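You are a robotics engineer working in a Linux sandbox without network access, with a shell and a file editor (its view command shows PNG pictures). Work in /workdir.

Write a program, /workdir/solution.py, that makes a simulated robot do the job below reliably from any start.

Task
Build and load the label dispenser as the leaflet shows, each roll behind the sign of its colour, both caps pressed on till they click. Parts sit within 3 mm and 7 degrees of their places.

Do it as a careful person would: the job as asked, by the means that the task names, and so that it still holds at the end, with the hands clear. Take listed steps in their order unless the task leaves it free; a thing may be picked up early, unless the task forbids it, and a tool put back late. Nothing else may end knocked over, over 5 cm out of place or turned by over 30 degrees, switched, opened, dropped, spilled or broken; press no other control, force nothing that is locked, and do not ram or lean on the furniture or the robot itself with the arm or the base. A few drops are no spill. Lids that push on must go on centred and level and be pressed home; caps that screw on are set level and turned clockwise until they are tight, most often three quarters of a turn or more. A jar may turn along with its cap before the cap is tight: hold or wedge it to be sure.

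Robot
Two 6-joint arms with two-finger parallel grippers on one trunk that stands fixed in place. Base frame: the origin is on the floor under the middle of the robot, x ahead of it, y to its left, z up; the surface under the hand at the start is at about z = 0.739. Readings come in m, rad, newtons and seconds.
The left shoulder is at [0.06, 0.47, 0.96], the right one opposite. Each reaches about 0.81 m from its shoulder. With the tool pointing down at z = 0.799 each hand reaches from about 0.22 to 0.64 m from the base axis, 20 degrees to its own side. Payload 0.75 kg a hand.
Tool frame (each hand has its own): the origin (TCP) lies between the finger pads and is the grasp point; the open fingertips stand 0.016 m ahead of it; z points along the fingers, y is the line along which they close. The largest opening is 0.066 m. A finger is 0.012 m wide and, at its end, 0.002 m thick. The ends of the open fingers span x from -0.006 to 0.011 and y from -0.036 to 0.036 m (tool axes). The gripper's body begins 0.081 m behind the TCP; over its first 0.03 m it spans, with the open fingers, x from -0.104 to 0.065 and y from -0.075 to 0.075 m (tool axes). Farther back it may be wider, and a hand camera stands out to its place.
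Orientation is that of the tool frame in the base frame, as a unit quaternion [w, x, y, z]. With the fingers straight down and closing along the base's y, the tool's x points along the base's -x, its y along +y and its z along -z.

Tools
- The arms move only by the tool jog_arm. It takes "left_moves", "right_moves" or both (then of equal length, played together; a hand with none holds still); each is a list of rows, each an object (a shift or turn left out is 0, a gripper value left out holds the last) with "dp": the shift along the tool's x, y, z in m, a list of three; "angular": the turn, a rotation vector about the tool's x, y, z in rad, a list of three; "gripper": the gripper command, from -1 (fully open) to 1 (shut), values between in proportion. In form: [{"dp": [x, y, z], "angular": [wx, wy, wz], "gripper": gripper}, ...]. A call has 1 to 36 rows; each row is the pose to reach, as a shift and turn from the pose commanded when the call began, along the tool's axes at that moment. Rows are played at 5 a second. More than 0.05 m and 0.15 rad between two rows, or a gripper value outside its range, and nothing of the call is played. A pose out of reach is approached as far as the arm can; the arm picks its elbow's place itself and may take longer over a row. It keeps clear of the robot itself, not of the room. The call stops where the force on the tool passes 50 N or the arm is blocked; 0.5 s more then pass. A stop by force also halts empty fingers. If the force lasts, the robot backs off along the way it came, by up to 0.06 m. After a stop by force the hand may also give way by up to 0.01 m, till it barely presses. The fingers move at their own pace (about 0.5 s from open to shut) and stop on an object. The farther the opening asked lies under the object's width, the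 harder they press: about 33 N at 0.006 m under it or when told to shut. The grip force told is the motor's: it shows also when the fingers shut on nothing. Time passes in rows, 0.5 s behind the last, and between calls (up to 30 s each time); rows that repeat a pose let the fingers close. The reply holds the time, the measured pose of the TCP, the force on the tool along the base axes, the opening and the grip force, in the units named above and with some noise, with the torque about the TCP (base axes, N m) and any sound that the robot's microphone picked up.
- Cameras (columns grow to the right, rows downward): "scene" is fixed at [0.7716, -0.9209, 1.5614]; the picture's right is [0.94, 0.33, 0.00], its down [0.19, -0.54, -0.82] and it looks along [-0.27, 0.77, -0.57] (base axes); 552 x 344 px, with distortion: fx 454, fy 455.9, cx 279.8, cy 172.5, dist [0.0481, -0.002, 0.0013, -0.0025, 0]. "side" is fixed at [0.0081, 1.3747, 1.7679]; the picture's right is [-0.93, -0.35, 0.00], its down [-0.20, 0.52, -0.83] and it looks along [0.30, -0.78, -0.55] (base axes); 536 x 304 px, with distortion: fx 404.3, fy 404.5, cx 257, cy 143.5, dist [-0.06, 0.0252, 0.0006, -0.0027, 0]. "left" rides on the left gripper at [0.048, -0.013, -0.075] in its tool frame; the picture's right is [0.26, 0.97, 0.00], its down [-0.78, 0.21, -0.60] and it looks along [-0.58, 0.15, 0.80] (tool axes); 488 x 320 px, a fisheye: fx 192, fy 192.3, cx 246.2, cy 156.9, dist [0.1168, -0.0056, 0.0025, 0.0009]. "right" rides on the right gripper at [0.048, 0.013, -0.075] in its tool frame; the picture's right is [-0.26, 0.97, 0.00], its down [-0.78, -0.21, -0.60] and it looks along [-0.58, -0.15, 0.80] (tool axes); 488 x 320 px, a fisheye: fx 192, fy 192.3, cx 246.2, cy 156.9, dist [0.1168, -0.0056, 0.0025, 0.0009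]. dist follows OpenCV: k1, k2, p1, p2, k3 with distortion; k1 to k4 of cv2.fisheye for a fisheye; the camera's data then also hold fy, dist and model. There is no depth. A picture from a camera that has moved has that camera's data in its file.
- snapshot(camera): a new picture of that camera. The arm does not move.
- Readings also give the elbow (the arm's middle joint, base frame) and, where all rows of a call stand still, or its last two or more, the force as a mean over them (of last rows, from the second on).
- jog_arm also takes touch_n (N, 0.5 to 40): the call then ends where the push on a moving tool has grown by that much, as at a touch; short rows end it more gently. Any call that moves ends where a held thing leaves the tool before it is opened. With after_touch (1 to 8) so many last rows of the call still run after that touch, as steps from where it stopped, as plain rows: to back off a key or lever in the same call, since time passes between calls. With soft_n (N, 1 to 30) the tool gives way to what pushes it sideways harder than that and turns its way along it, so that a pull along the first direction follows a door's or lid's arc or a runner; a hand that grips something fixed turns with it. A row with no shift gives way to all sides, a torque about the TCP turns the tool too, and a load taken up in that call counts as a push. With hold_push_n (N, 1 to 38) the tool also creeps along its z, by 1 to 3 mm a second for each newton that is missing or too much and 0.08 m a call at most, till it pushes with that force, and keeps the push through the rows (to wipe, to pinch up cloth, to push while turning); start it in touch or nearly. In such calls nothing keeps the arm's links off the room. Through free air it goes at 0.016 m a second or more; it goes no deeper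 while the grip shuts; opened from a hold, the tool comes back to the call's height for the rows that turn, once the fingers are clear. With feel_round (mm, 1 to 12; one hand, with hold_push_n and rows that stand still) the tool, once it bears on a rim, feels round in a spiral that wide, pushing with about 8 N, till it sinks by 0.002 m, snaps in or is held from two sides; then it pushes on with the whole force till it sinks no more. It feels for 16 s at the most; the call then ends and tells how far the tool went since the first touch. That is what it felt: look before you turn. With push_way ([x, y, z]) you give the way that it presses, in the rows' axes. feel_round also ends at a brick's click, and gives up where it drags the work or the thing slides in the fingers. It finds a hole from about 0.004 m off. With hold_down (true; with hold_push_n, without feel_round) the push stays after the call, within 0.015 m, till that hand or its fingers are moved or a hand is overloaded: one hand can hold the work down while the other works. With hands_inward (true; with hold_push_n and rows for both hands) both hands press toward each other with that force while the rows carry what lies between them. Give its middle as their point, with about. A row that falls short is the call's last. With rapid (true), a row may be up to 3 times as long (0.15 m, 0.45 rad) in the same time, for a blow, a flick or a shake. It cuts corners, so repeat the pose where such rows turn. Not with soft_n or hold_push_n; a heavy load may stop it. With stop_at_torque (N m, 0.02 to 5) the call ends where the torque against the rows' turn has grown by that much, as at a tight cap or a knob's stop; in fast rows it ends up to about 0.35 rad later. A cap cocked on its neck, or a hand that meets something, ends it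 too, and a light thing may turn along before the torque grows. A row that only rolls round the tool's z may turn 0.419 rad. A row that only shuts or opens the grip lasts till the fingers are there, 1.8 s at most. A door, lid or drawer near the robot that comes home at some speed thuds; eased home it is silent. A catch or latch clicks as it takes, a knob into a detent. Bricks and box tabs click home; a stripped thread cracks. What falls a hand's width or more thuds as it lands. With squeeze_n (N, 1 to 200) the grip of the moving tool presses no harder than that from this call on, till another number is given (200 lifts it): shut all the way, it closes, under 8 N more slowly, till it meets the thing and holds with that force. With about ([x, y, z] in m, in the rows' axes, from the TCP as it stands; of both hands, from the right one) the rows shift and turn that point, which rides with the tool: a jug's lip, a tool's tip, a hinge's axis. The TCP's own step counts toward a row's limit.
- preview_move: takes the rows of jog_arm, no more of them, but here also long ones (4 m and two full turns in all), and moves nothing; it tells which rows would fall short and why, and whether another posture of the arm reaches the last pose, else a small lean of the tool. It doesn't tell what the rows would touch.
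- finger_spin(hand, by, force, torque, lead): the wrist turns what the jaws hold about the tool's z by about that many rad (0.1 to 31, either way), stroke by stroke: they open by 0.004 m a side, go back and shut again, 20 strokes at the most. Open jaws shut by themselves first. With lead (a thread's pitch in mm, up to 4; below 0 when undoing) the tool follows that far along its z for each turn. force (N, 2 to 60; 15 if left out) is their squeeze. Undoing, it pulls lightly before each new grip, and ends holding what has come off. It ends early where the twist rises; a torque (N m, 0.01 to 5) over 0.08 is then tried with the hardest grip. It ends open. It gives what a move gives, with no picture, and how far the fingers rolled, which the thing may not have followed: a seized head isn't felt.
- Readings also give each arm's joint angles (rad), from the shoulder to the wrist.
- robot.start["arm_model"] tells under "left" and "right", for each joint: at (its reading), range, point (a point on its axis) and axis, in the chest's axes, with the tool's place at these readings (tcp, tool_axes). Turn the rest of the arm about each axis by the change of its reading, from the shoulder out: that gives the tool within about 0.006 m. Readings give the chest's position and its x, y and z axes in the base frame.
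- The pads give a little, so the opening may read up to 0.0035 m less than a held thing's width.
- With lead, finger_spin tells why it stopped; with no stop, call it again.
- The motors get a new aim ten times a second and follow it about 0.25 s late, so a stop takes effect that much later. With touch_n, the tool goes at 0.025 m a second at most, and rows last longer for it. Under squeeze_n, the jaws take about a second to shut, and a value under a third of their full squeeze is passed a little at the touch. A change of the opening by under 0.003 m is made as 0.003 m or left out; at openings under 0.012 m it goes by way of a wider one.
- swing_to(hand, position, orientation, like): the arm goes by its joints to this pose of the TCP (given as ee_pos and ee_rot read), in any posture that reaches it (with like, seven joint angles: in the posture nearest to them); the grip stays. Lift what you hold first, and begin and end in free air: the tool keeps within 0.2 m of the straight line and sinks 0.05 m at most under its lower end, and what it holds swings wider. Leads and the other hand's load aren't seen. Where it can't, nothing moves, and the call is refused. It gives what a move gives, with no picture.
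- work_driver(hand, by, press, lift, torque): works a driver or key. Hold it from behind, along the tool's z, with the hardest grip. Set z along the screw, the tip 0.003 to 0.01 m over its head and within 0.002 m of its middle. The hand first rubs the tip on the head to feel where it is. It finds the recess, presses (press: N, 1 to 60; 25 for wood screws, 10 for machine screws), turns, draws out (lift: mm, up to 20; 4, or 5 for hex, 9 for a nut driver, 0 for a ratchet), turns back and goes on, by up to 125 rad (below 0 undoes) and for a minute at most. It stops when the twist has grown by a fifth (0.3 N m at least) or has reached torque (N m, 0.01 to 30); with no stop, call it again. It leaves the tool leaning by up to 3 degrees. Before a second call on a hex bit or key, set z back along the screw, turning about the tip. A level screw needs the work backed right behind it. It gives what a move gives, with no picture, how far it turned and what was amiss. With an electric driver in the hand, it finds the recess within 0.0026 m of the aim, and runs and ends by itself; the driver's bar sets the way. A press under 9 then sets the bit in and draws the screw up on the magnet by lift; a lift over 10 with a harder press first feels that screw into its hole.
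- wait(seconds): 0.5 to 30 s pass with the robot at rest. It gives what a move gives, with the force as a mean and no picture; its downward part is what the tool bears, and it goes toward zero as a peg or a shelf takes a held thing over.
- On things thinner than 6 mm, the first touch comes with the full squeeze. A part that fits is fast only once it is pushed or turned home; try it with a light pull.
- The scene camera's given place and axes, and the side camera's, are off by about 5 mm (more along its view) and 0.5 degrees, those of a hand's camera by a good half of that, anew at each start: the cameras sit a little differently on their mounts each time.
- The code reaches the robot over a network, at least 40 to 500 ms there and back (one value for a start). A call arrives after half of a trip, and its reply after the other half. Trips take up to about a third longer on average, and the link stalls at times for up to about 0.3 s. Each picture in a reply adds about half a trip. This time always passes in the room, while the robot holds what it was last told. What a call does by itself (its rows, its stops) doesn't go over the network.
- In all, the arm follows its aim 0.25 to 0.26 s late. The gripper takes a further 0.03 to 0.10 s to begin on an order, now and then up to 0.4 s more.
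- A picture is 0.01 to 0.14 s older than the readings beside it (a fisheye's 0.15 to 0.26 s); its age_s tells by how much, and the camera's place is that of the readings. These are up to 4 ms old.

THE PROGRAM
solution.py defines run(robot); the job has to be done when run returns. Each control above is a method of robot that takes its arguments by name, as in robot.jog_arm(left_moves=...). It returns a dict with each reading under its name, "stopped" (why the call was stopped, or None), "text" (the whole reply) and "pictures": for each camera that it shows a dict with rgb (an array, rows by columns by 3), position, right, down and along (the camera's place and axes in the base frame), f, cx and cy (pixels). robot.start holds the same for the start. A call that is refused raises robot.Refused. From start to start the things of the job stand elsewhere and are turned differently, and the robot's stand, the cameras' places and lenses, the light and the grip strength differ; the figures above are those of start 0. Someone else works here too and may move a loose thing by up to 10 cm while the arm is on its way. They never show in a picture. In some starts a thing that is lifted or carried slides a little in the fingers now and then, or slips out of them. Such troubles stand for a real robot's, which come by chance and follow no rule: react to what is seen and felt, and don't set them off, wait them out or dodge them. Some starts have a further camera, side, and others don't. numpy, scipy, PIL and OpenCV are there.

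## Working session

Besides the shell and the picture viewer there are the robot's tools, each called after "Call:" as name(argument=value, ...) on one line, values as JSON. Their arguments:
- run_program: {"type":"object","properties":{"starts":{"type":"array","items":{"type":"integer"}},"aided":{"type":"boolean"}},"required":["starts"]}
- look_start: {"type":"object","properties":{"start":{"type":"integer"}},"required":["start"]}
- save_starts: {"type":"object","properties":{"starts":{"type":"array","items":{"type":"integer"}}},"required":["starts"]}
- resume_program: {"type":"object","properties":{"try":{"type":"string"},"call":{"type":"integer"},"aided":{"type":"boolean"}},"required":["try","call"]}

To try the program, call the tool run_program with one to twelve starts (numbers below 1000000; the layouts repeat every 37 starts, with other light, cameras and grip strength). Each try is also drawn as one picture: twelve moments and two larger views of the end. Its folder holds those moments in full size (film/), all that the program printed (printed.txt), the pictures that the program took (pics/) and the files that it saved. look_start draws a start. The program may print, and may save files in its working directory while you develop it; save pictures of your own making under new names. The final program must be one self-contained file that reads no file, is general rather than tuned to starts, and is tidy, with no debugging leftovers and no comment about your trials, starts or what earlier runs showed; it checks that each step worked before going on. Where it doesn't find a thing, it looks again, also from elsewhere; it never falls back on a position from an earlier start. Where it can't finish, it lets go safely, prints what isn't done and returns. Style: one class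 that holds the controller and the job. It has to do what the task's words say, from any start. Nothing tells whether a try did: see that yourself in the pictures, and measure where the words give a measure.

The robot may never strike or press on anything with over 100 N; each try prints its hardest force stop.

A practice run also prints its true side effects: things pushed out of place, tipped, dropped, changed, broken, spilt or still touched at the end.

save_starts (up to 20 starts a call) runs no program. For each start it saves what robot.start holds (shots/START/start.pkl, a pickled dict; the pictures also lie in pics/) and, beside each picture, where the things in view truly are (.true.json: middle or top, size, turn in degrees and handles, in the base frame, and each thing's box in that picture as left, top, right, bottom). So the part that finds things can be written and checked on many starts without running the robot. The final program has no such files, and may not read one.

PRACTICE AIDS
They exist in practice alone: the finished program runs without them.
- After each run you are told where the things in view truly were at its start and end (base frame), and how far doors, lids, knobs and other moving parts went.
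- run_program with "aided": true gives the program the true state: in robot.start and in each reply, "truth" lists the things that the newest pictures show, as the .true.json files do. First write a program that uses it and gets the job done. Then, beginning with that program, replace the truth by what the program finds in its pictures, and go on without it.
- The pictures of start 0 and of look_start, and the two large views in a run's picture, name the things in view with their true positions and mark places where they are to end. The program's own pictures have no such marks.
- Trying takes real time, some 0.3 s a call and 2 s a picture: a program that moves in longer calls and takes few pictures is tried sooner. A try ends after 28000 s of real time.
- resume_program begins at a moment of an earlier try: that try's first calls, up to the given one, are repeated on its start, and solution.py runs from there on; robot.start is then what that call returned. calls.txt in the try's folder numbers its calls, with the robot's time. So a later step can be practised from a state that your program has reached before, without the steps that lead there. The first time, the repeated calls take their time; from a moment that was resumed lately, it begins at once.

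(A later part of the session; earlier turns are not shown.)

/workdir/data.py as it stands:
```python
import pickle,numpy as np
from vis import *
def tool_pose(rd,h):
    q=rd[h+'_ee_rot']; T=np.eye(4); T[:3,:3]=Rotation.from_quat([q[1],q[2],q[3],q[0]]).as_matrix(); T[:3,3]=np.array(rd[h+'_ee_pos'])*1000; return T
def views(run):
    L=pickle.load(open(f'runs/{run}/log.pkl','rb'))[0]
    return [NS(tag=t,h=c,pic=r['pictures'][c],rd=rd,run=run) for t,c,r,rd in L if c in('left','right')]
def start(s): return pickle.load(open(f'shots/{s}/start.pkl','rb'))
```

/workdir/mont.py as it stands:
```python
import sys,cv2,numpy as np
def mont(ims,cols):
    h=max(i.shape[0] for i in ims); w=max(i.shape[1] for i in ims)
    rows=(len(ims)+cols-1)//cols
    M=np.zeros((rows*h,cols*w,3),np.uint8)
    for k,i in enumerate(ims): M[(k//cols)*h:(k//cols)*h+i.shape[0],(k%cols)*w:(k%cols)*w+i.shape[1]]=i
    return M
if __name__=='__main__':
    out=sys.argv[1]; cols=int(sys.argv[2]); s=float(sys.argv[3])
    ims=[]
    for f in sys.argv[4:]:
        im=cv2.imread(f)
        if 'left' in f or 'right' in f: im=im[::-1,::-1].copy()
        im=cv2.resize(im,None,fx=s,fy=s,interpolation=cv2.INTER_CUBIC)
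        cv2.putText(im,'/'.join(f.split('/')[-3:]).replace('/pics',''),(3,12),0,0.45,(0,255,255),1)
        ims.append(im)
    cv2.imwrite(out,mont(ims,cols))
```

```bash
cd /workdir && ls && cat an3.py && cat kin.py && cat exp3.py
```

```text
P.json
__pycache__
an3.py
ba.py
data.py
exp2.py
exp3.py
fitfinger.py
kin.py
layouts.py
loc.pkl
loc.py
model.py
mont.py
mounts.pkl
pics
runs
shots
solution.py
start0
t1.py
tr.py
up.py
v
vis.py
from loc import *
from kin import *
import json
P=dict(P0); P.update(json.load(open('P.json'))); P['rod']=6; S=shapes(P)
log,st=pickle.load(open('runs/006_start5/log.pkl','rb'))
c,a=board(5); W=pose(c*1000,(0,0,a)); E={}
for e in log:
    h=e['h']; T=tool_pose(e['rd'],h); e['q']=np.array(e['rd'][h+'_joint angles'])[[0,1,3,4,5,6]]; e['qc']=joints(h,e['cmd'])
    e['tau']=chain(h,e['q'])[1].T@np.r_[np.array(e['rd'][h+'_wrist_force'])/1000,e['rd'][h+'_ft_torque']]
    if 'pic' in e:
        M=MM[(5,h)]; T=camera_pose(e['pic'])@inv(inv(tool_pose(st,h))@camera_pose(st['pictures'][h])); C0=inv(W)@T@M; view=make_view(e['pic'],M,66); Th=things(S,start_layout())
        if h not in E: C=match_colours(view,C0,[(t.solids,t.pose) for t in Th],lambda z:nudge(C0,z*[8,8,8,.06,.06,.06]))[0]
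        else: C=C0@E[h]
        C,cov=track(view,C,Th,[4,4,4,.03,.03,.03],(10,3,2,2)); E[h]=inv(C0)@C
        e['true']=W@C@inv(M); e['dq']=joints(h,e['true'])-joints(h,T)
for h in ('left','right'):
    L=[e for e in log if e['h']==h]
    e=L[-3]; print(h,'fk err',twist(inv(chain(h,e['q'])[0])@tool_pose(e['rd'],h)),e['q'])
    for e in L:
        if e['tag']=='wait': print('wait',(e['qc']-e['q'])*1000,e['tau'],e['rd'][h+'_ee_pos'])
    for j in range(6):
        K=[e for e in L if e['tag']==f'j{j}']; q0=K[-1]['qc'][j]
        if j==0: print(' cmd',np.array([e['qc'][j]-q0 for e in K])*1000)
        print(j,'q  ',np.round(np.array([e['q'][j]-q0 for e in K])*1000).astype(int),'A',round((K[0]['qc'][j]-q0)*1000))
        if h=='left': print('  tau',np.array([e['tau'][j] for e in K]).round(1))
        print('  hid',[np.round(e['dq']*1000).astype(int).tolist() for e in K if 'dq' in e])
from vis import *
SHOULDER = np.array([60.0, -470.0, 960.0])
MIRROR = np.diag([1.0, -1.0, 1.0, 1.0])
LIMITS = np.array([(-3.05, 3.05), (-1.81, 1.22), (0.04, 3.1), (-3.05, 3.05), (-1.83, 2.19), (-3.05, 3.05)])
LINKS = [((0, 0, 0), 2), ((0, 0, 0), 1), ((60, 0, 300), 1), ((0, 0, 0), 2), ((0, 0, 300), 1), ((0, 0, 0), 2)]
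HAND = 199.7

def chain(hand, q):
    """The tool's pose at joint angles q, and its six motions (base axes, about the TCP) per joint."""
    T, axes, points = pose(SHOULDER), [], []
    for (shift, axis), angle in zip(LINKS, q):
        T = T @ pose(shift, angle * np.eye(3)[axis])
        axes.append(T[:3, axis])
        points.append(T[:3, 3])
    T = T @ pose((0, 0, HAND))
    J = np.c_[np.cross(axes, T[:3, 3] - points), axes].T
    if hand == 'left':
        return MIRROR @ T @ MIRROR, J * np.array([1, -1, 1, -1, 1, -1])[:, None]
    return T, J

def joints(hand, T, near=None):
    """The elbow-up joint angles for a pose of the tool, or None where it is out of reach."""
    if hand == 'left':
        T = MIRROR @ T @ MIRROR
    x, y, z = T[:3, 3] - HAND * T[:3, 2] - SHOULDER
    upper, fore, span = np.hypot(60, 300), 300, np.sqrt(x * x + y * y + z * z)
    if not 150 < span < upper + fore:
        return None
    lean = np.arccos(z / span)
    a = lean - np.arccos((upper ** 2 + span ** 2 - fore ** 2) / (2 * upper * span))
    b = lean + np.arccos((fore ** 2 + span ** 2 - upper ** 2) / (2 * fore * span))
    waist, shoulder = np.arctan2(y, x), a - np.arctan2(60, 300)
    R = (pose(w=(0, 0, waist)) @ pose(w=(0, b, 0)))[:3, :3].T @ T[:3, :3]
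    q = np.array([waist, shoulder, b - shoulder, np.arctan2(R[1, 2], R[0, 2]), np.arccos(np.clip(R[2, 2], -1, 1)),
                  np.arctan2(R[2, 1], -R[2, 0])])
    return q
import sys; sys.path.insert(0,'/workdir')
from kin import *
from data import tool_pose
import pickle
DOWN=pose(w=(0,np.pi,0))
def run(robot):
    from layouts import board
    st=NS(last=robot.start); log=[]
    cmd={h:tool_pose(robot.start,h) for h in ('left','right')}
    for h in cmd: cmd[h][:3,:3]=DOWN[:3,:3]
    def play(h,Ts,tag,**kw):
        rows=[]
        for T in Ts:
            d=twist(inv(cmd[h])@T); rows.append(dict(dp=(d[:3]/1000).tolist(),angular=d[3:].tolist()))
        st.last=robot.jog_arm(**{h+'_moves':rows},**kw); cmd[h]=Ts[-1]
        log.append(dict(tag=tag,h=h,cmd=Ts[-1],rd={k:v for k,v in st.last.items() if k not in('truth','pictures')}))
    def go(h,T,tag='go'):
        d=twist(inv(cmd[h])@T); n=int(max(1,np.ceil(np.linalg.norm(d[:3])/30),np.ceil(np.linalg.norm(d[3:])/.12)))
        play(h,[nudge(cmd[h],d*(i+1)/n) for i in range(n)]+[T]*2,tag)
    def snap(h): log[-1]['pic']=robot.snapshot(camera=h)['pictures'][h]
    g=[t for t in robot.start['truth'] if t['name']=='guide bar'][0]
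    a=np.radians(g['yaw']+90); W=pose(np.array(g['centre'])*1000,(0,0,a))@pose((105,0,-14))
    for h,y,park in (('left',100,330),('right',-70,-330)):
        other='right' if h=='left' else 'left'
        go(other,W@pose((-50,-park,220))@DOWN)
        T0=W@pose((40,y,110),(0,-np.radians(25),0))@DOWN
        go(h,W@pose((0,y,200))@DOWN); go(h,T0); snap(h)
        for i in range(3):
            st.last=robot.wait(seconds=3); log.append(dict(tag='wait',h=h,cmd=T0,rd={k:v for k,v in st.last.items() if k not in('truth','pictures')}))
        q0=joints(h,T0)
        for j,A in enumerate((.02,.025,.03,.05,.05,.06)):
            for f in (1,.75,.5,.25,0,-.25,-.5,-1,-.75,-.5,-.25,0,.25,.5,1,0):
                play(h,[chain(h,q0+np.eye(6)[j]*A*f)[0]]*2,f'j{j}')
                if h=='left' and f in(1,-1,0) or h=='right' and f in (1,-1): snap(h)
        go(h,W@pose((0,y,200))@DOWN)
    pickle.dump((log,robot.start),open('log.pkl','wb'))
```

```bash
cd /workdir && cat vis.py
```

```text
import numpy as np, cv2
from types import SimpleNamespace as NS
from scipy.spatial.transform import Rotation

# ---------------------------------------------------------------- geometry (mm, rad)
def pose(p=(0, 0, 0), w=(0, 0, 0)):
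    """A 4x4 transform from a shift and a rotation vector."""
    T = np.eye(4)
    T[:3, :3] = cv2.Rodrigues(np.asarray(w, float))[0]
    T[:3, 3] = p
    return T

def inv(T):
    out = np.eye(4)
    out[:3, :3] = T[:3, :3].T
    out[:3, 3] = -T[:3, :3].T @ T[:3, 3]
    return out

def twist(T):
    """The shift and the rotation vector of a transform, as one vector."""
    return np.r_[T[:3, 3], Rotation.from_matrix(T[:3, :3]).as_rotvec()]

def nudge(T, d):
    return T @ pose(d[:3], d[3:])

def apply(T, P):
    return np.asarray(P) @ T[:3, :3].T + T[:3, 3]

def unit(v):
    return v / np.maximum(np.linalg.norm(v, axis=-1, keepdims=True), 1e-12)

def camera_pose(pic):
    T = np.eye(4)
    T[:3, :3] = Rotation.from_matrix(np.c_[pic['right'], pic['down'], pic['along']]).as_matrix()
    T[:3, 3] = np.asarray(pic['position']) * 1000
    return T

def distort(pic, x, y):
    k1, k2, p1, p2, k3 = pic['dist']
    r2 = x * x + y * y
    g = 1 + r2 * (k1 + r2 * (k2 + r2 * k3))
    return (x * g + 2 * p1 * x * y + p2 * (r2 + 2 * x * x),
            y * g + p1 * (r2 + 2 * y * y) + 2 * p2 * x * y)

def fisheye_radius(pic, th):
    k, t2 = pic['dist'], th * th
    return th * (1 + t2 * (k[0] + t2 * (k[1] + t2 * (k[2] + t2 * k[3]))))

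def project(pic, P):
    """Pixels of points given in the camera's frame."""
    x, y, z = P[..., 0], P[..., 1], P[..., 2]
    if pic['model'] == 'fisheye':
        r = np.maximum(np.hypot(x, y), 1e-9)
        g = fisheye_radius(pic, np.arctan2(r, z)) / r
        x, y = x * g, y * g
    else:
        z = np.maximum(z, 0.6 * np.hypot(x, y) + 1e-6)
        x, y = distort(pic, x / z, y / z)
    return np.stack([pic['f'] * x + pic['cx'], pic['fy'] * y + pic['cy']], -1)

def rays(pic, uv):
    """Unit directions, in the camera's frame, of pixels."""
    x, y = (uv[..., 0] - pic['cx']) / pic['f'], (uv[..., 1] - pic['cy']) / pic['fy']
    if pic['model'] == 'fisheye':
        r = np.maximum(np.hypot(x, y), 1e-9)
        table = np.linspace(0, 1.6, 800)
        th = np.interp(r, fisheye_radius(pic, table), table)
        return np.stack([np.sin(th) * x / r, np.sin(th) * y / r, np.cos(th)], -1)
    a, b = x, y
    for _ in range(6):
        da, db = distort(pic, a, b)
        a, b = a + x - da, b + y - db
    return unit(np.stack([a, b, np.ones_like(a)], -1))

# ---------------------------------------------------------------- shapes
def box(x, y, z, colour, side=None, edges=True):
    """A block between the given limits; side is the colour of its upright faces."""
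    lo, hi = np.sort(np.array([x, y, z], float), 1).T
    colour = np.array(colour, float)
    return NS(lo=lo, hi=hi, axis=None, colour=colour, side=colour if side is None else np.array(side, float), edges=edges)

def cylinder(axis, centre, radius, span, colour, side=None, edges=True):
    """A cylinder along an axis; centre gives its two other coordinates, side the colour of its mantle."""
    limits = [(c - radius, c + radius) for c in centre]
    limits.insert(axis, span)
    solid = box(*limits, colour, side, edges)
    solid.axis, solid.radius = axis, radius
    return solid

def cast_solid(s, o, d):
    """Distance along rays from o to a solid, and the normal where they meet it."""
    safe = np.where(np.abs(d) < 1e-9, 1e-9, d)
    a, b = (s.lo - o) / safe, (s.hi - o) / safe
    near, far = np.minimum(a, b), np.maximum(a, b)
    if s.axis is None:
        k = near.argmax(1)
        t0, t1 = near.max(1), far.min(1)
        return np.where((t0 < t1) & (t0 > 0), t0, np.inf), -np.eye(3)[k] * np.sign(safe)
    across = np.arange(3) != s.axis
    q, e = (o - (s.lo + s.hi) / 2) * across, d * across
    A, B = np.maximum((e * e).sum(1), 1e-12), e @ q
    disc = B * B - A * (q @ q - s.radius ** 2)
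    root = np.sqrt(np.maximum(disc, 0))
    m0, m1 = (-B - root) / A, (-B + root) / A
    t0, t1 = np.maximum(m0, near[:, s.axis]), np.minimum(m1, far[:, s.axis])
    normal = np.where((m0 > near[:, s.axis])[:, None], (q + e * m0[:, None]) / s.radius, -np.sign(safe) * ~across)
    return np.where((disc > 0) & (t0 < t1) & (t0 > 0), t0, np.inf), normal

def cast(bodies, eye, d):
    """Depth, colour and body index that rays from eye meet among (solids, pose) pairs."""
    depth = np.full(len(d), np.inf)
    colour = np.zeros((len(d), 3))
    index = np.full(len(d), -1)
    for k, (solids, T) in enumerate(bodies):
        o, local = apply(inv(T), eye), d @ T[:3, :3]
        for s in solids:
            mid, reach = (s.lo + s.hi) / 2 - o, np.linalg.norm(s.hi - s.lo) / 2
            gap = mid @ mid - reach ** 2
            i = np.flatnonzero(local @ mid > np.sqrt(gap)) if gap > 0 else np.arange(len(d))
            if not len(i):
                continue
            t, n = cast_solid(s, o, local[i])
            hit = t < depth[i] - 1e-4
            i, n = i[hit], n[hit]
            flat = np.abs(n[:, 2 if s.axis is None else s.axis]) > 0.9
            light = 0.62 + 0.38 * (n @ T[2, :3])
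            depth[i], index[i] = t[hit], k
            colour[i] = np.where(flat[:, None], s.colour, s.side) * light[:, None]
    return depth, colour, index

def edge_points(solids, eye, step=2.0, like=None):
    """Points and tangents along the edges and outlines of solids seen from eye."""
    points, tangents = [], []
    def line(a, axis, s, ref):
        length = ref.hi[axis] - ref.lo[axis]
        if length < 2.5:
            return
        n = max(int((length - 3) / step), 1)
        P = np.tile(a, (n, 1))
        P[:, axis] = s.lo[axis] + 1.5 + (np.arange(n) + 0.5) / n * (s.hi[axis] - s.lo[axis] - 3)
        points.append(P)
        tangents.append(np.tile(np.eye(3)[axis], (n, 1)))
    for s, ref in zip(solids, like or solids):
        if not s.edges:
            continue
        thin = ref.hi - ref.lo < 0.5
        ends = [(s.hi[k],) if thin[k] else (s.lo[k], s.hi[k]) for k in range(3)]
        if s.axis is None:
            for axis in range(3):
                for u in ends[(axis + 1) % 3]:
                    for v in ends[(axis + 2) % 3]:
                        line(np.roll([0.0, u, v], axis), axis, s, ref)
            continue
        mid = (s.lo + s.hi) / 2
        u, v = np.eye(3)[(s.axis + 1) % 3], np.eye(3)[(s.axis + 2) % 3]
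        a = np.linspace(0, 2 * np.pi, max(int(2 * np.pi * ref.radius / step), 16), endpoint=False)[:, None]
        for end in ends[s.axis]:
            P = mid + s.radius * (np.cos(a) * u + np.sin(a) * v)
            P[:, s.axis] = end
            points.append(P)
            tangents.append(np.cos(a) * v - np.sin(a) * u)
        x, y = (eye - mid) @ u, (eye - mid) @ v
        half = np.arccos(min(s.radius / max(np.hypot(x, y), 1e-6), 1))
        for b in np.arctan2(y, x) + np.array([half, -half]):
            line(mid + s.radius * (np.cos(b) * u + np.sin(b) * v), s.axis, s, ref)
    if not points:
        return np.zeros((0, 3)), np.zeros((0, 3))
    return np.concatenate(points), np.concatenate(tangents)

# ---------------------------------------------------------------- the gripper
# Convex pieces of the finger on the +y side, as (z, x from, x to, y from, y to) sections; y counts from the pad.
FINGER = [[(18, -2, 8.5, 0, 1), (-25, -17, 17, 4, 19), (-38, -21, 20, 5, 24)],
          [(-38, -21, 20, 5, 24), (-45, -24, 25, 6, 26), (-54, -27, 25, 7, 28), (-60, -27, 20, 7, 28)],
          [(-60, -25, 19, 7, 28), (-82, -25, 19, 7, 30)]]

def finger_corners(piece, opening, side):
    return np.array([(x, side * (opening / 2 + y), z) for z, x0, x1, y0, y1 in piece for x in (x0, x1) for y in (y0, y1)])

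def free_view(pic, mount=None, opening=66.0, margin=4):
    """The pixels that show the room, not the rim of the lens or the hand's own gripper."""
    h, w = pic['rgb'].shape[:2]
    mask = np.zeros((h, w), np.uint8)
    if mount is not None:
        pieces = [finger_corners(piece, opening, side) for piece in FINGER for side in (-1, 1)]
        pieces.append(np.array([(x, y, z) for x in (-110, 25) for y in (-78, 78) for z in (-79, -100)]))
        for P in pieces:
            a, b = np.triu_indices(len(P), 1)
            share = np.linspace(0, 1, 9)[:, None, None]
            uv = project(pic, apply(inv(mount), (P[a] * share + P[b] * (1 - share)).reshape(-1, 3)))
            if P is pieces[-1]:
                continue
            cv2.fillConvexPoly(mask, cv2.convexHull(np.round(uv).astype(np.int32)), 1)
        x, y = np.meshgrid(np.arange(w) - w / 2, np.arange(h) - h / 2)
        mask[np.hypot(x, y) > w / 2 - 2] = 1
    mask[[0, -1]] = mask[:, [0, -1]] = 1
    return cv2.dilate(mask, cv2.getStructuringElement(cv2.MORPH_ELLIPSE, (2 * margin + 1,) * 2)) == 0

# ---------------------------------------------------------------- fitting shapes to a picture
def sample(image, uv):
    flat = uv.reshape(-1, uv.shape[-2], 2).astype(np.float32)
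    out = cv2.remap(image, flat, None, cv2.INTER_LINEAR, borderMode=cv2.BORDER_CONSTANT)
    return out.reshape(uv.shape[:-1] + image.shape[2:])

def visible_edges(view, C, bodies, k, spacing=3.0, like=None):
    """The edge points of body k that stand out from what lies beside them, for a camera at C."""
    solids, T = bodies[k]
    P, along = edge_points(solids, apply(inv(T), C[:3, 3]), like=like)
    M = inv(C) @ T
    Q = apply(M, P)
    uv = project(view.pic, Q)
    step = project(view.pic, Q + 0.2 * along @ M[:3, :3].T) - uv
    pace = np.linalg.norm(step, axis=1) * 10
    i = np.flatnonzero(np.diff(np.floor(np.cumsum(np.minimum(pace / spacing, 1))), prepend=0) > 0)
    if len(i):
        i = i[sample(view.free, uv[i]) > 0.99]
    normal = unit(step[i])[:, ::-1] * (1, -1)
    if not len(i):
        return NS(index=i, P=P[i], normal=normal, contrast=np.zeros((0, 3)), level=np.zeros(0))
    d = rays(view.pic, np.concatenate([uv[i], uv[i] + 1.2 * normal, uv[i] - 1.2 * normal])) @ C[:3, :3].T
    depth, colour, _ = cast(bodies, C[:3, 3], d)
    _, ahead, behind = colour.reshape(3, -1, 3)
    contrast, level = ahead - behind, np.linalg.norm(ahead + behind, axis=1) / 2
    ok = ((depth[:len(i)] > np.linalg.norm(Q[i], axis=1) - 1.0) & np.isfinite(depth.reshape(3, -1)[1:]).all(0)
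          & (np.linalg.norm(contrast, axis=1) > 0.2 * level))
    return NS(index=i[ok], P=P[i][ok], normal=normal[ok], contrast=contrast[ok], level=level[ok])

def edge_profiles(view, uv, normal, contrast, reach):
    """How strongly the picture steps the expected way, at half-pixel offsets along each normal."""
    offsets = np.arange(-2 * reach - 2, 2 * reach + 3) / 2
    line = uv[:, None] + offsets[:, None] * normal[:, None]
    side = (normal[:, ::-1] * (1, -1))[:, None]
    rgb = sum(sample(view.rgb, line + s * side) for s in (-1, 0, 1)) / 3
    slope = np.einsum('nsc,nc->ns', rgb[:, 4:] - rgb[:, :-4], unit(contrast))
    level = np.linalg.norm(rgb[:, 4:] + rgb[:, :-4], axis=2) / 2
    free = sample(view.free, line)[:, 2:-2] > 0.5
    return offsets[2:-2], slope * free, slope * free / (level + 40)

def find_edges(view, uv, normal, contrast, reach):
    """The offset of the likeliest edge along each normal, and its strength from 0 to 1."""
    offsets, slope, strength = edge_profiles(view, uv, normal, contrast, reach)
    peak = (slope[:, 1:-1] >= slope[:, :-2]) & (slope[:, 1:-1] > slope[:, 2:])
    merit = np.sqrt(np.maximum(strength[:, 1:-1], 0)) * peak * np.exp(-0.7 * (offsets[1:-1] / reach) ** 2)
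    j, n = merit.argmax(1) + 1, np.arange(len(uv))
    a, b, c = slope[n, j - 1], slope[n, j], slope[n, j + 1]
    offset = offsets[j] + 0.25 * np.clip((a - c) / np.minimum(a - 2 * b + c, -1e-6), -1, 1)
    return offset, np.clip((strength[n, j] - 0.02) / 0.08, 0, 1) * (merit.max(1) > 0)

def pixel_slopes(pic, Q, normal):
    """Pixels along each normal per mm that a point moves in the camera's frame."""
    uv = project(pic, Q)
    return np.stack([((project(pic, Q + 0.1 * e) - uv) * normal).sum(1) * 10 for e in np.eye(3)], 1)

def make_view(pic, mount=None, opening=66.0):
    return NS(pic=pic, rgb=cv2.GaussianBlur(pic['rgb'].astype(np.float32), (0, 0), 0.6),
              free=free_view(pic, mount, opening).astype(np.float32))

def match_colours(view, C, bodies, spread, rounds=7, count=1500, seed=0):
    """Coarse search for the camera's pose by the pattern of colours.

    spread(z) turns standard normal numbers into a camera pose; gives the best pose and its correlation."""
    rng = np.random.default_rng(seed)
    h, w = view.free.shape
    uv = np.stack(np.meshgrid(np.arange(-60, w + 60, 3.0), np.arange(-60, h + 60, 3.0)), -1).reshape(-1, 2)
    d = rays(view.pic, uv) @ C[:3, :3].T
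    depth, colour, _ = cast(bodies, C[:3, 3], d)
    P = C[:3, 3] + d * np.minimum(depth, 1e4)[:, None]
    keep = rng.permutation(np.flatnonzero((np.abs(P[:, 0]) < 180) & (np.abs(P[:, 1]) < 420)))[:900]
    if len(keep) < 100:
        return C, 0.0
    P, colour = P[keep].astype(np.float32), colour[keep]
    def features(rgb):
        r, g, b = np.moveaxis(np.log(rgb + 15), -1, 0)
        return np.stack([(r + g + b) / 3, 2 * (r - g), r + g - 2 * b], -1).astype(np.float32)
    want, seen = features(colour), features(view.rgb)
    mean, cov = np.zeros(6), np.eye(6)
    for k in range(rounds):
        blur = max(5 * 0.7 ** k, 1.0)
        image = cv2.GaussianBlur(seen * view.free[..., None], (0, 0), blur)
        image /= cv2.GaussianBlur(view.free, (0, 0), blur)[..., None] + 1e-3
        Z = rng.multivariate_normal(mean, cov, count if k < 2 else count // 3)
        poses = np.array([spread(z) for z in Z], np.float32)
        uv = project(view.pic, (P - poses[:, None, :3, 3]) @ poses[:, :3, :3])
        weight = sample(view.free, uv)[..., None]
        total = weight.sum(1, keepdims=True) + 1e-3
        a, b = sample(image, uv), want[None]
        a, b = ((v - (v * weight).sum(1, keepdims=True) / total) * weight for v in (a, b))
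        score = (a * b).sum((1, 2)) / np.sqrt((a * a).sum((1, 2)) * (b * b).sum((1, 2)) + 1e-6)
        score *= np.minimum(total[:, 0, 0] / 150, 1)
        order = np.argsort(-score)[:25]
        share = np.linspace(1, 0.1, len(order)) ** 2
        mean = np.average(Z[order], 0, share)
        cov = np.cov(Z[order].T, aweights=share) * 1.2 + 0.15 * cov * (k > 0) + 1e-4 * np.eye(6)
    return poses[order[0]].astype(float), float(score[order[0]])

def motion_slopes(pic, Q, normal, frame):
    """Pixels along each normal per unit of the six motions of the points Q about a frame."""
    G = pixel_slopes(pic, Q, normal)
    return np.c_[G @ frame[:3, :3], np.cross(Q - frame[:3, 3], G) @ frame[:3, :3]]

def search_edges(view, uv, normal, contrast, J, sigma, x, reach):
    """The step from x, sought far and wide, that brings the most edge points onto edges."""
    rng = np.random.default_rng(0)
    strength = np.clip((edge_profiles(view, uv, normal, contrast, reach)[2] - 0.02) / 0.12, 0, 1).astype(np.float32)
    strength = np.sqrt(strength) - 0.5 * np.sqrt(strength).mean(1, keepdims=True)
    mean, cov = -x / sigma, np.eye(len(x)) * 1.3
    rows = np.arange(len(uv))[:, None]
    for blur in np.geomspace(reach / 3, 1.5, 6):
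        image = cv2.GaussianBlur(strength, (2 * int(2.5 * blur) + 1, 1), blur) * (blur / 3 + 0.5)
        Z = np.r_[[mean, 0 * mean], rng.multivariate_normal(mean, cov, 700)]
        at = np.round(2 * (J @ (Z * sigma).T + reach)).astype(int)
        gain = np.where((at >= 0) & (at < image.shape[1]), image[rows, np.clip(at, 0, image.shape[1] - 1)], 0)
        score = gain.sum(0) / np.sqrt(len(uv)) - 0.08 * ((Z + x / sigma) ** 2).sum(1)
        best = Z[np.argsort(-score)[:16]]
        share = np.linspace(1, 0.1, len(best)) ** 2
        mean, cov = np.average(best, 0, share), 1.3 * np.cov(best.T, aweights=share) + 0.15 * cov
    return mean * sigma

def align(view, edges, sigma, reaches):
    """Fits the motions x, of prior spread sigma, for which edges(x) lie on edges of the picture.

    Gives x, its covariance and, for each edge point, how well it lies on one."""
    x, cov, match = np.zeros(len(sigma)), np.diag(sigma ** 2), np.zeros(0)
    for reach in reaches:
        uv, normal, contrast, J = edges(x)
        if len(uv) < 4:
            return x, cov, np.zeros(len(uv))
        if reach > 5:
            x = x + search_edges(view, uv, normal, contrast, J, sigma, x, reach)
            continue
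        offset, weight = find_edges(view, uv, normal, contrast, reach)
        step = np.zeros(len(x))
        for scale in (reach / 2, reach / 3, reach / 4, reach / 4):
            w = weight / (1 + ((offset - J @ step) / scale) ** 2)
            cov = np.linalg.inv(J.T @ (J * w[:, None]) + np.diag(sigma ** -2.0))
            step = cov @ (J.T @ (w * offset) - x / sigma ** 2)
        x = x + step
        match = weight * (np.abs(offset - J @ step) < 1.0)
    return x, cov, match

def fit_mount(pic, mount, opening):
    """Where the camera truly sits on the tool, from the outlines of the open fingers."""
    view = make_view(pic)
    front, back, heel, flank = np.array(OUTLINE, float)
    P, along, inside = [], [], []
    for side in (-1, 1):
        for a, b, share in ((front, back, np.linspace(0.3, 0.7, 4)), (back, heel, np.linspace(0.06, 0.9, 30)),
                            (front, flank, np.linspace(0.1, 0.85, 24))):
            for out, value in ((P, a + (b - a) * share[:, None]), (along, a + (b - a) * (share[:, None] + 0.01)),
                               (inside, np.tile((front + back + heel + flank) / 4, (len(share), 1)))):
                out.append((value + (0, opening / 2, 0)) * (1, side, 1))
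    P, along, inside = (np.concatenate(v) for v in (P, along, inside))
    def edges(x):
        M = inv(nudge(mount, x))
        Q = apply(M, P)
        uv = project(pic, Q)
        normal = unit(project(pic, apply(M, along)) - uv)[:, ::-1] * (1, -1)
        normal *= np.sign(((uv - project(pic, apply(M, inside))) * normal).sum(1))[:, None]
        return uv, normal, np.ones((len(P), 3)), -motion_slopes(pic, Q, normal, np.eye(4))
    x, _, match = align(view, edges, np.array([1.8, 1.8, 3.5, 0.005, 0.005, 0.005]), (24, 8, 3, 2, 2))
    return nudge(mount, x), match.mean()

OUTLINE = [(8.3, 0.6, 17.9), (-1.6, 0.1, 17.9), (-23.5, 6.0, -45), (16.9, 19.1, -25)]

def track(view, C, things, sigma, reaches=(3, 2, 2), pivot=None):
    """Fits the camera's pose C, and the poses of the things that may move, to one picture.

    A thing has solids, a pose on the board, used (its edges count), held (it rides with the camera) and,
    if it may move, a spread sigma about the frame pivot. Sets its pose, cov, seen (edge points in view)
    and match (the share of them that were found). Gives the camera's pose and covariance."""
    frames, spreads = [inv(C) @ (C if pivot is None else pivot)], [sigma]
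    column = {}
    for k, thing in enumerate(things):
        if thing.sigma is not None:
            column[k] = len(frames)
            frames.append(inv(C) @ thing.pivot)
            spreads.append(thing.sigma)
    last = NS(x=None)
    def place(x):
        moves = [F @ pose(d[:3], d[3:]) @ inv(F) for F, d in zip(frames, x.reshape(-1, 6))]
        own = [(moves[column[k]] if k in column else np.eye(4)) @ inv(C) @ t.pose for k, t in enumerate(things)]
        return C @ inv(moves[0]), [M if t.held else moves[0] @ M for t, M in zip(things, own)]
    def edges(x):
        eye, seen_as = place(x)
        if last.x is None or np.abs(last.J @ (x - last.x)).max(initial=0) > 2.5:
            bodies = [(t.solids, eye @ M) for t, M in zip(things, seen_as)]
            last.x, last.sets = x, {k: visible_edges(view, eye, bodies, k) for k, t in enumerate(things) if t.used}
        owner = np.concatenate([np.full(len(e.P), k) for k, e in last.sets.items()])
        Q = np.concatenate([apply(seen_as[k], e.P) for k, e in last.sets.items()])
        normal, contrast = (np.concatenate([getattr(e, a) for e in last.sets.values()]) for a in ('normal', 'contrast'))
        J = np.zeros((len(Q), len(frames), 6))
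        J[:, 0] = motion_slopes(view.pic, Q, normal, frames[0]) * ~np.array([t.held for t in things])[owner, None]
        for k, c in column.items():
            J[owner == k, c] = motion_slopes(view.pic, Q[owner == k], normal[owner == k], frames[c])
        last.J, last.owner, last.uv = J.reshape(len(Q), 6 * len(frames)), owner, project(view.pic, Q)
        return last.uv, normal, contrast, last.J
    x, cov, match = align(view, edges, np.concatenate(spreads).astype(float), reaches)
    eye, seen_as = place(x)
    for k, thing in enumerate(things):
        mine = match[last.owner == k]
        thing.pose, thing.seen, thing.match = eye @ seen_as[k], len(mine), mine.mean() if len(mine) else 0.0
        if k in column:
            thing.cov = cov[6 * column[k]:6 * column[k] + 6, 6 * column[k]:6 * column[k] + 6]
    view.debug = (last.uv, match, last.owner)
    return eye, cov[:6, :6]
```

```bash
cd /workdir && cat model.py && cat P.json && cat loc.py && cat data.py && cat layouts.py
```

```text
from vis import *
GREY,TABLE,WOOD,SLATE,BLACK,WHITE,STEEL=(135,138,138),(70,120,95),(150,120,75),(48,56,68),(8,8,10),(195,195,182),(175,180,185)
RUBBER=(42,42,44)
COL=dict(red=(175,45,50),yellow=(185,155,30),green=(50,135,65))
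P0=dict(bh=12,sy0=30,sy1=90,sw=3,sx0=22,sx1=118,px=-22,py=98,cr=11,ch=22,pr=4,
  fi_x0=-46,fi_x1=126,fi_y=126,fw=8,fh=6,
  rk_x0=20,rk_x1=130,rk_y0=176,rk_y1=344,rk_h=10,
  rr_y=78,rr_w=4,rr_x0=-116,rr_x1=-24,rr_h=16,
  n0=20,n1=36,nz=41,foot=45,footz=10,rod=6,col=10,
  hole=5,bs_y=58,bs_l=19,bs_w=3.5,br_y=65,br_w=4,br_x=18,br_h=8,
  st_x=7,st_y=22,st_h=8,cr_x=25,cr_y=18,cr_h=8,core=12,ph=49,bw=12,bl=110,dt=2.5,dh=55,dl=50,rcol=9,hy=98,capr=9.5,caph=18,bsx=0,rl=104)
def shapes(p):
    p=NS(**p)
    S={}
    S['board']=[box((-900,900),(-1200,1200),(-30,-12),TABLE,edges=False),box((-150,150),(-390,390),(-12,0),GREY,(110,90,65)),
      box((p.fi_x0-p.fw,p.fi_x0),(-p.fi_y-p.fw,p.fi_y+p.fw),(0,p.fh),WOOD),
      box((p.fi_x1,p.fi_x1+p.fw),(-p.fi_y-p.fw,p.fi_y+p.fw),(0,p.fh),WOOD),
      box((p.rk_x0,p.rk_x1),(p.rk_y0,p.rk_y1),(0,p.rk_h),WOOD)]
    for s in (-1,1):
        S['board']+=[box((p.fi_x0,p.fi_x1),(s*p.fi_y,s*(p.fi_y+p.fw)),(0,p.fh),WOOD),
          box((p.rr_x0,p.rr_x1),(260+s*p.rr_y-p.rr_w,260+s*p.rr_y+p.rr_w),(0,p.rr_h),WOOD),
          box((-105-p.br_x,-105+p.br_x),(s*p.br_y-p.br_w,s*p.br_y+p.br_w),(0,p.br_h),WOOD)]
    for y in (-190,-265,-340): S['board'].append(box((-20-p.st_x,-20+p.st_x),(y-p.st_y,y+p.st_y),(0,p.st_h),(110,85,50)))
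    for y in (-180,-265,-350): S['board'].append(box((85-p.cr_x,85+p.cr_x),(y-p.cr_y,y+p.cr_y),(0,p.cr_h),(110,85,50)))
    S['base']=[box((-85,85),(-125,125),(0,p.bh),SLATE)]
    for y in (-p.sy1,-p.sy0,p.sy0,p.sy1): S['base'].append(box((p.sx0-40,p.sx1-40),(y-p.sw,y+p.sw),(p.bh,p.bh+.02),BLACK))
    for y in (-p.py,p.py): S['base']+=[cylinder(2,(p.px-40,y),p.cr,(p.bh,p.ch),SLATE,(30,34,40)),cylinder(2,(p.px-40,y),p.pr,(p.ch,p.ph),STEEL,(130,130,130))]
    t=(-p.dt,p.dt)
    S['divider']=[box((-p.foot,p.foot),t,(0,p.footz),WHITE),box((-p.dl,p.dl),t,(p.footz,p.nz),WHITE),box((-p.n0,p.n0),t,(p.nz,p.dh),WHITE),box((-p.dl,-p.n1),t,(p.nz,p.dh),WHITE),box((p.n1,p.dl),t,(p.nz,p.dh),WHITE)]
    S['roller']=[cylinder(1,(0,0),p.rod,(-p.rl+p.col,p.rl-p.col),STEEL,(110,112,115))]+[cylinder(1,(0,0),p.rcol,(s*(p.rl-p.col),s*p.rl),RUBBER) for s in (-1,1)]
    S['bar']=[box((-p.bw,p.bw),(-p.bl,p.bl),(0,12),STEEL)]+[cylinder(2,(0,y),p.hole,(12,12.02),(30,30,30)) for y in (-p.hy,p.hy)]+[box((p.bsx-p.bs_w,p.bsx+p.bs_w),(y-p.bs_l,y+p.bs_l),(12,12.02),(110,112,115)) for y in (-p.bs_y,0,p.bs_y)]
    S['cap']=[cylinder(2,(0,0),p.capr,(0,p.caph),(55,55,57))]
    for c in COL:
        S['sign '+c]=[box((-3,3),(-18,18),(0,35),COL[c])]
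        S['roll '+c]=[cylinder(1,(0,0),34.5,(-23,23),COL[c],np.array(COL[c])*.6+90),cylinder(1,(0,0),p.core,(-23.02,23.02),(70,45,25))]
    return S
def start_layout():
    L={'board':('board',pose()),'base':('base',pose((40,0,0))),'bar':('bar',pose((-105,0,8)))}
    for k in range(4): L[f'divider {k}']=('divider',pose((75,192.5+45*k,0)))
    for k,x in enumerate((-42,-98)): L[f'roller {k}']=('roller',pose((x,260,16)))
    for k,y in enumerate((-200,-270)): L[f'cap {k}']=('cap',pose((-100,y,0)))
    for c,y in zip(('yellow','green','red'),(-190,-265,-340)): L['sign '+c]=('sign '+c,pose((-20,y,0)))
    for c,y in zip(('green','red','yellow'),(-180,-265,-350)): L['roll '+c]=('roll '+c,pose((85,y,34.5)))
    return L
def render(pic,C,bodies):
    h,w=pic['rgb'].shape[:2]
    uv=np.stack(np.meshgrid(np.arange(w),np.arange(h)),-1).reshape(-1,2).astype(float)
    d=rays(pic,uv)@C[:3,:3].T
    return cast(bodies,C[:3,3],d)[1].reshape(h,w,3).astype(np.uint8)
{"bh": 17.716782636171338, "sy0": 30.048082517566243, "sy1": 90.03852673525705, "sw": 2.9746129943986466, "sx0": 13.484467870453408, "sx1": 114.61653309168179, "px": -23.916211165504112, "py": 98.05735910587148, "cr": 10.84774990555892, "ch": 27.827473708193956, "pr": 2.8340813200636243, "fi_x0": -46.956595388877425, "fi_x1": 127.18631745514794, "fi_y": 127.18236094778818, "fw": 7.230318036472211, "fh": 6.144050044757192, "rk_x0": 16.991969612545095, "rk_x1": 133.0873245506241, "rk_y0": 175.0184599576934, "rk_y1": 345.1331240279392, "rk_h": 9.688809384213865, "rr_y": 80.03496338740638, "rr_w": 4.036453475188565, "rr_x0": -120.13859622160629, "rr_x1": -20.164456374255575, "rr_h": 16.000549950780893, "n0": 19.19462677318343, "n1": 32.828465496527684, "nz": 39.27391162925288, "foot": 45, "footz": 10, "rod": -0.4074672060161971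, "col": 8.750392256788324, "hole": 4.604828459492149, "bs_y": 60.05807012722933, "bs_l": 18.74706167182548, "bs_w": 3.767999153096322, "br_y": 64.89896338722014, "br_w": 3.683713565371549, "br_x": 18.033997608839595, "br_h": 8.020509315571534, "st_x": 6.310717272639619, "st_y": 21.859624538008124, "st_h": 6.882761063696824, "cr_x": 21.758108002071307, "cr_y": 19.81005526293076, "cr_h": 5.71927580743936, "core": 12.701969458732265, "ph": 49.06151008740117, "bw": 11.762714332291468, "bl": 109.6689689598587, "dt": 2.7600636776389096, "dh": 55.28216483953173, "dl": 49.94939565642949, "rcol": 8.81667781162864, "hy": 97.88175549636401, "capr": 9.370432925315669, "caph": 16.102955723497935, "bsx": -0.1228204931588745, "rl": 103.98834837747371}from data import *
from model import *
from layouts import board
from mont import mont
import time,sys
np.set_printoptions(suppress=True,linewidth=200,precision=2)
MM=pickle.load(open('mounts.pkl','rb'))
def things(S,L): return [NS(name=n,solids=S[k],pose=T.copy(),used=True,held=False,sigma=None) for n,(k,T) in L.items()]
def overlay(view,s=2,flip=True):
    im=(255*(view.pic['rgb'][:,:,::-1]/255.)**.7).astype(np.uint8); im=cv2.resize(im,None,fx=s,fy=s,interpolation=cv2.INTER_CUBIC)
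    for p,w in zip(*view.debug[:2]):
        x,y=np.round((p+.5)*s-.5).astype(int); im[max(y,0):y+2,max(x,0):x+2]=(0,255,0) if w>.3 else (0,0,255)
    return im[::-1,::-1].copy() if flip else im
if __name__=='__main__':
  S=shapes(P0); out=[]
  for run,s in (('004_start1',1),('005_start8',8)):
    c,a=board(s); W=pose(c*1000,(0,0,a))
    for v in views(run):
        if v.tag in('other',) or (v.tag=='finger' and v.rd[v.h+'_gripper_width']<.06): continue
        t=time.time()
        M=MM[(s,v.h)]; C0=inv(W)@tool_pose(v.rd,v.h)@M
        view=make_view(v.pic,M,v.rd[v.h+'_gripper_width']*1000); Th=things(S,start_layout())
        C,sc=match_colours(view,C0,[(t.solids,t.pose) for t in Th],lambda z:nudge(C0,z*[8,8,8,.06,.06,.06]))
        t1=time.time()
        C2,cov=track(view,C,Th,[4,4,4,.03,.03,.03],(10,4,3,2))
        v.C=C2; v.M=M; v.s=s; v.debug=view.debug; out.append(v)
        E=C2@inv(M); E0=C0@inv(M)
        print(len(out)-1,v.h,v.tag,round(sc,2),view.debug[1].mean().round(2),len(view.debug[1]),E[:3,3]-E0[:3,3],np.degrees(twist(E@inv(E0))[3:]),np.linalg.norm(C2[:3,3]-C[:3,3]).round(1),'%.1f %.1f'%(t1-t,time.time()-t1))
  pickle.dump(out,open('loc.pkl','wb'))
  cv2.imwrite('v/a.png',mont([overlay(out[i],1.8) for i in (2,4,6,14)],2))
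import pickle,numpy as np
from vis import *
def tool_pose(rd,h):
    q=rd[h+'_ee_rot']; T=np.eye(4); T[:3,:3]=Rotation.from_quat([q[1],q[2],q[3],q[0]]).as_matrix(); T[:3,3]=np.array(rd[h+'_ee_pos'])*1000; return T
def views(run):
    L=pickle.load(open(f'runs/{run}/log.pkl','rb'))[0]
    return [NS(tag=t,h=c,pic=r['pictures'][c],rd=rd,run=run) for t,c,r,rd in L if c in('left','right')]
def start(s): return pickle.load(open(f'shots/{s}/start.pkl','rb'))
from tr import *
def board(s):
    T=things(s)
    D=np.array([t['centre'] for t in T if t['name']=='divider plate']).mean(0)
    S=np.array([t['centre'] for t in T if t['name']=='lane sign']).mean(0)
    g=[t for t in T if t['name']=='guide bar'][0]
    a=np.arctan2(*(D-S)[[1,0]])-np.arctan2(525,95)
    R=np.array([[np.cos(a),-np.sin(a)],[np.sin(a),np.cos(a)]])
    c=((D[:2]-R@[0.075,0.26])+(S[:2]-R@[-0.02,-0.265])+np.array(g['centre'][:2])-R@[-0.105,0])/3
    return np.array([c[0],c[1],g['foot_top_z'][0]-0.008]),a
if __name__=='__main__':
  SL=np.array([0.06,0.47]); SR=np.array([0.06,-0.47])
  print('s   x     y    yaw | L: rack0 rack3 | roller | slot L: 0..3 | slot R 0..3 | rodmid L R | bar L R | barpl L R| posts R | rolls R | signs R')
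  for s in range(37):
    c,a=board(s); R=np.array([[np.cos(a),-np.sin(a)],[np.sin(a),np.cos(a)]])
    def d(S,*P): return ' '.join('%3d'%(1000*np.linalg.norm(c[:2]+R@np.array(p)/1000-S)) for p in P)
    sl=[(70,87),(70,29),(70,-29),(70,-87)]
    print('%2d %.3f %6.3f %4.1f'%(s,c[0],c[1],np.degrees(a)),'|',d(SL,(75,192),(75,327)),'|',d(SL,(-42,260)),'|',d(SL,*sl),'|',d(SR,*sl),'|',d(SL,(98,0)),d(SR,(98,0)),'|',d(SL,(-105,0)),d(SR,(-105,0)),'|',d(SL,(-20,0)),d(SR,(-20,0)),'|',d(SR,(-20,98)),'|',d(SR,(85,-180)),'|',d(SR,(-20,-190)))
```

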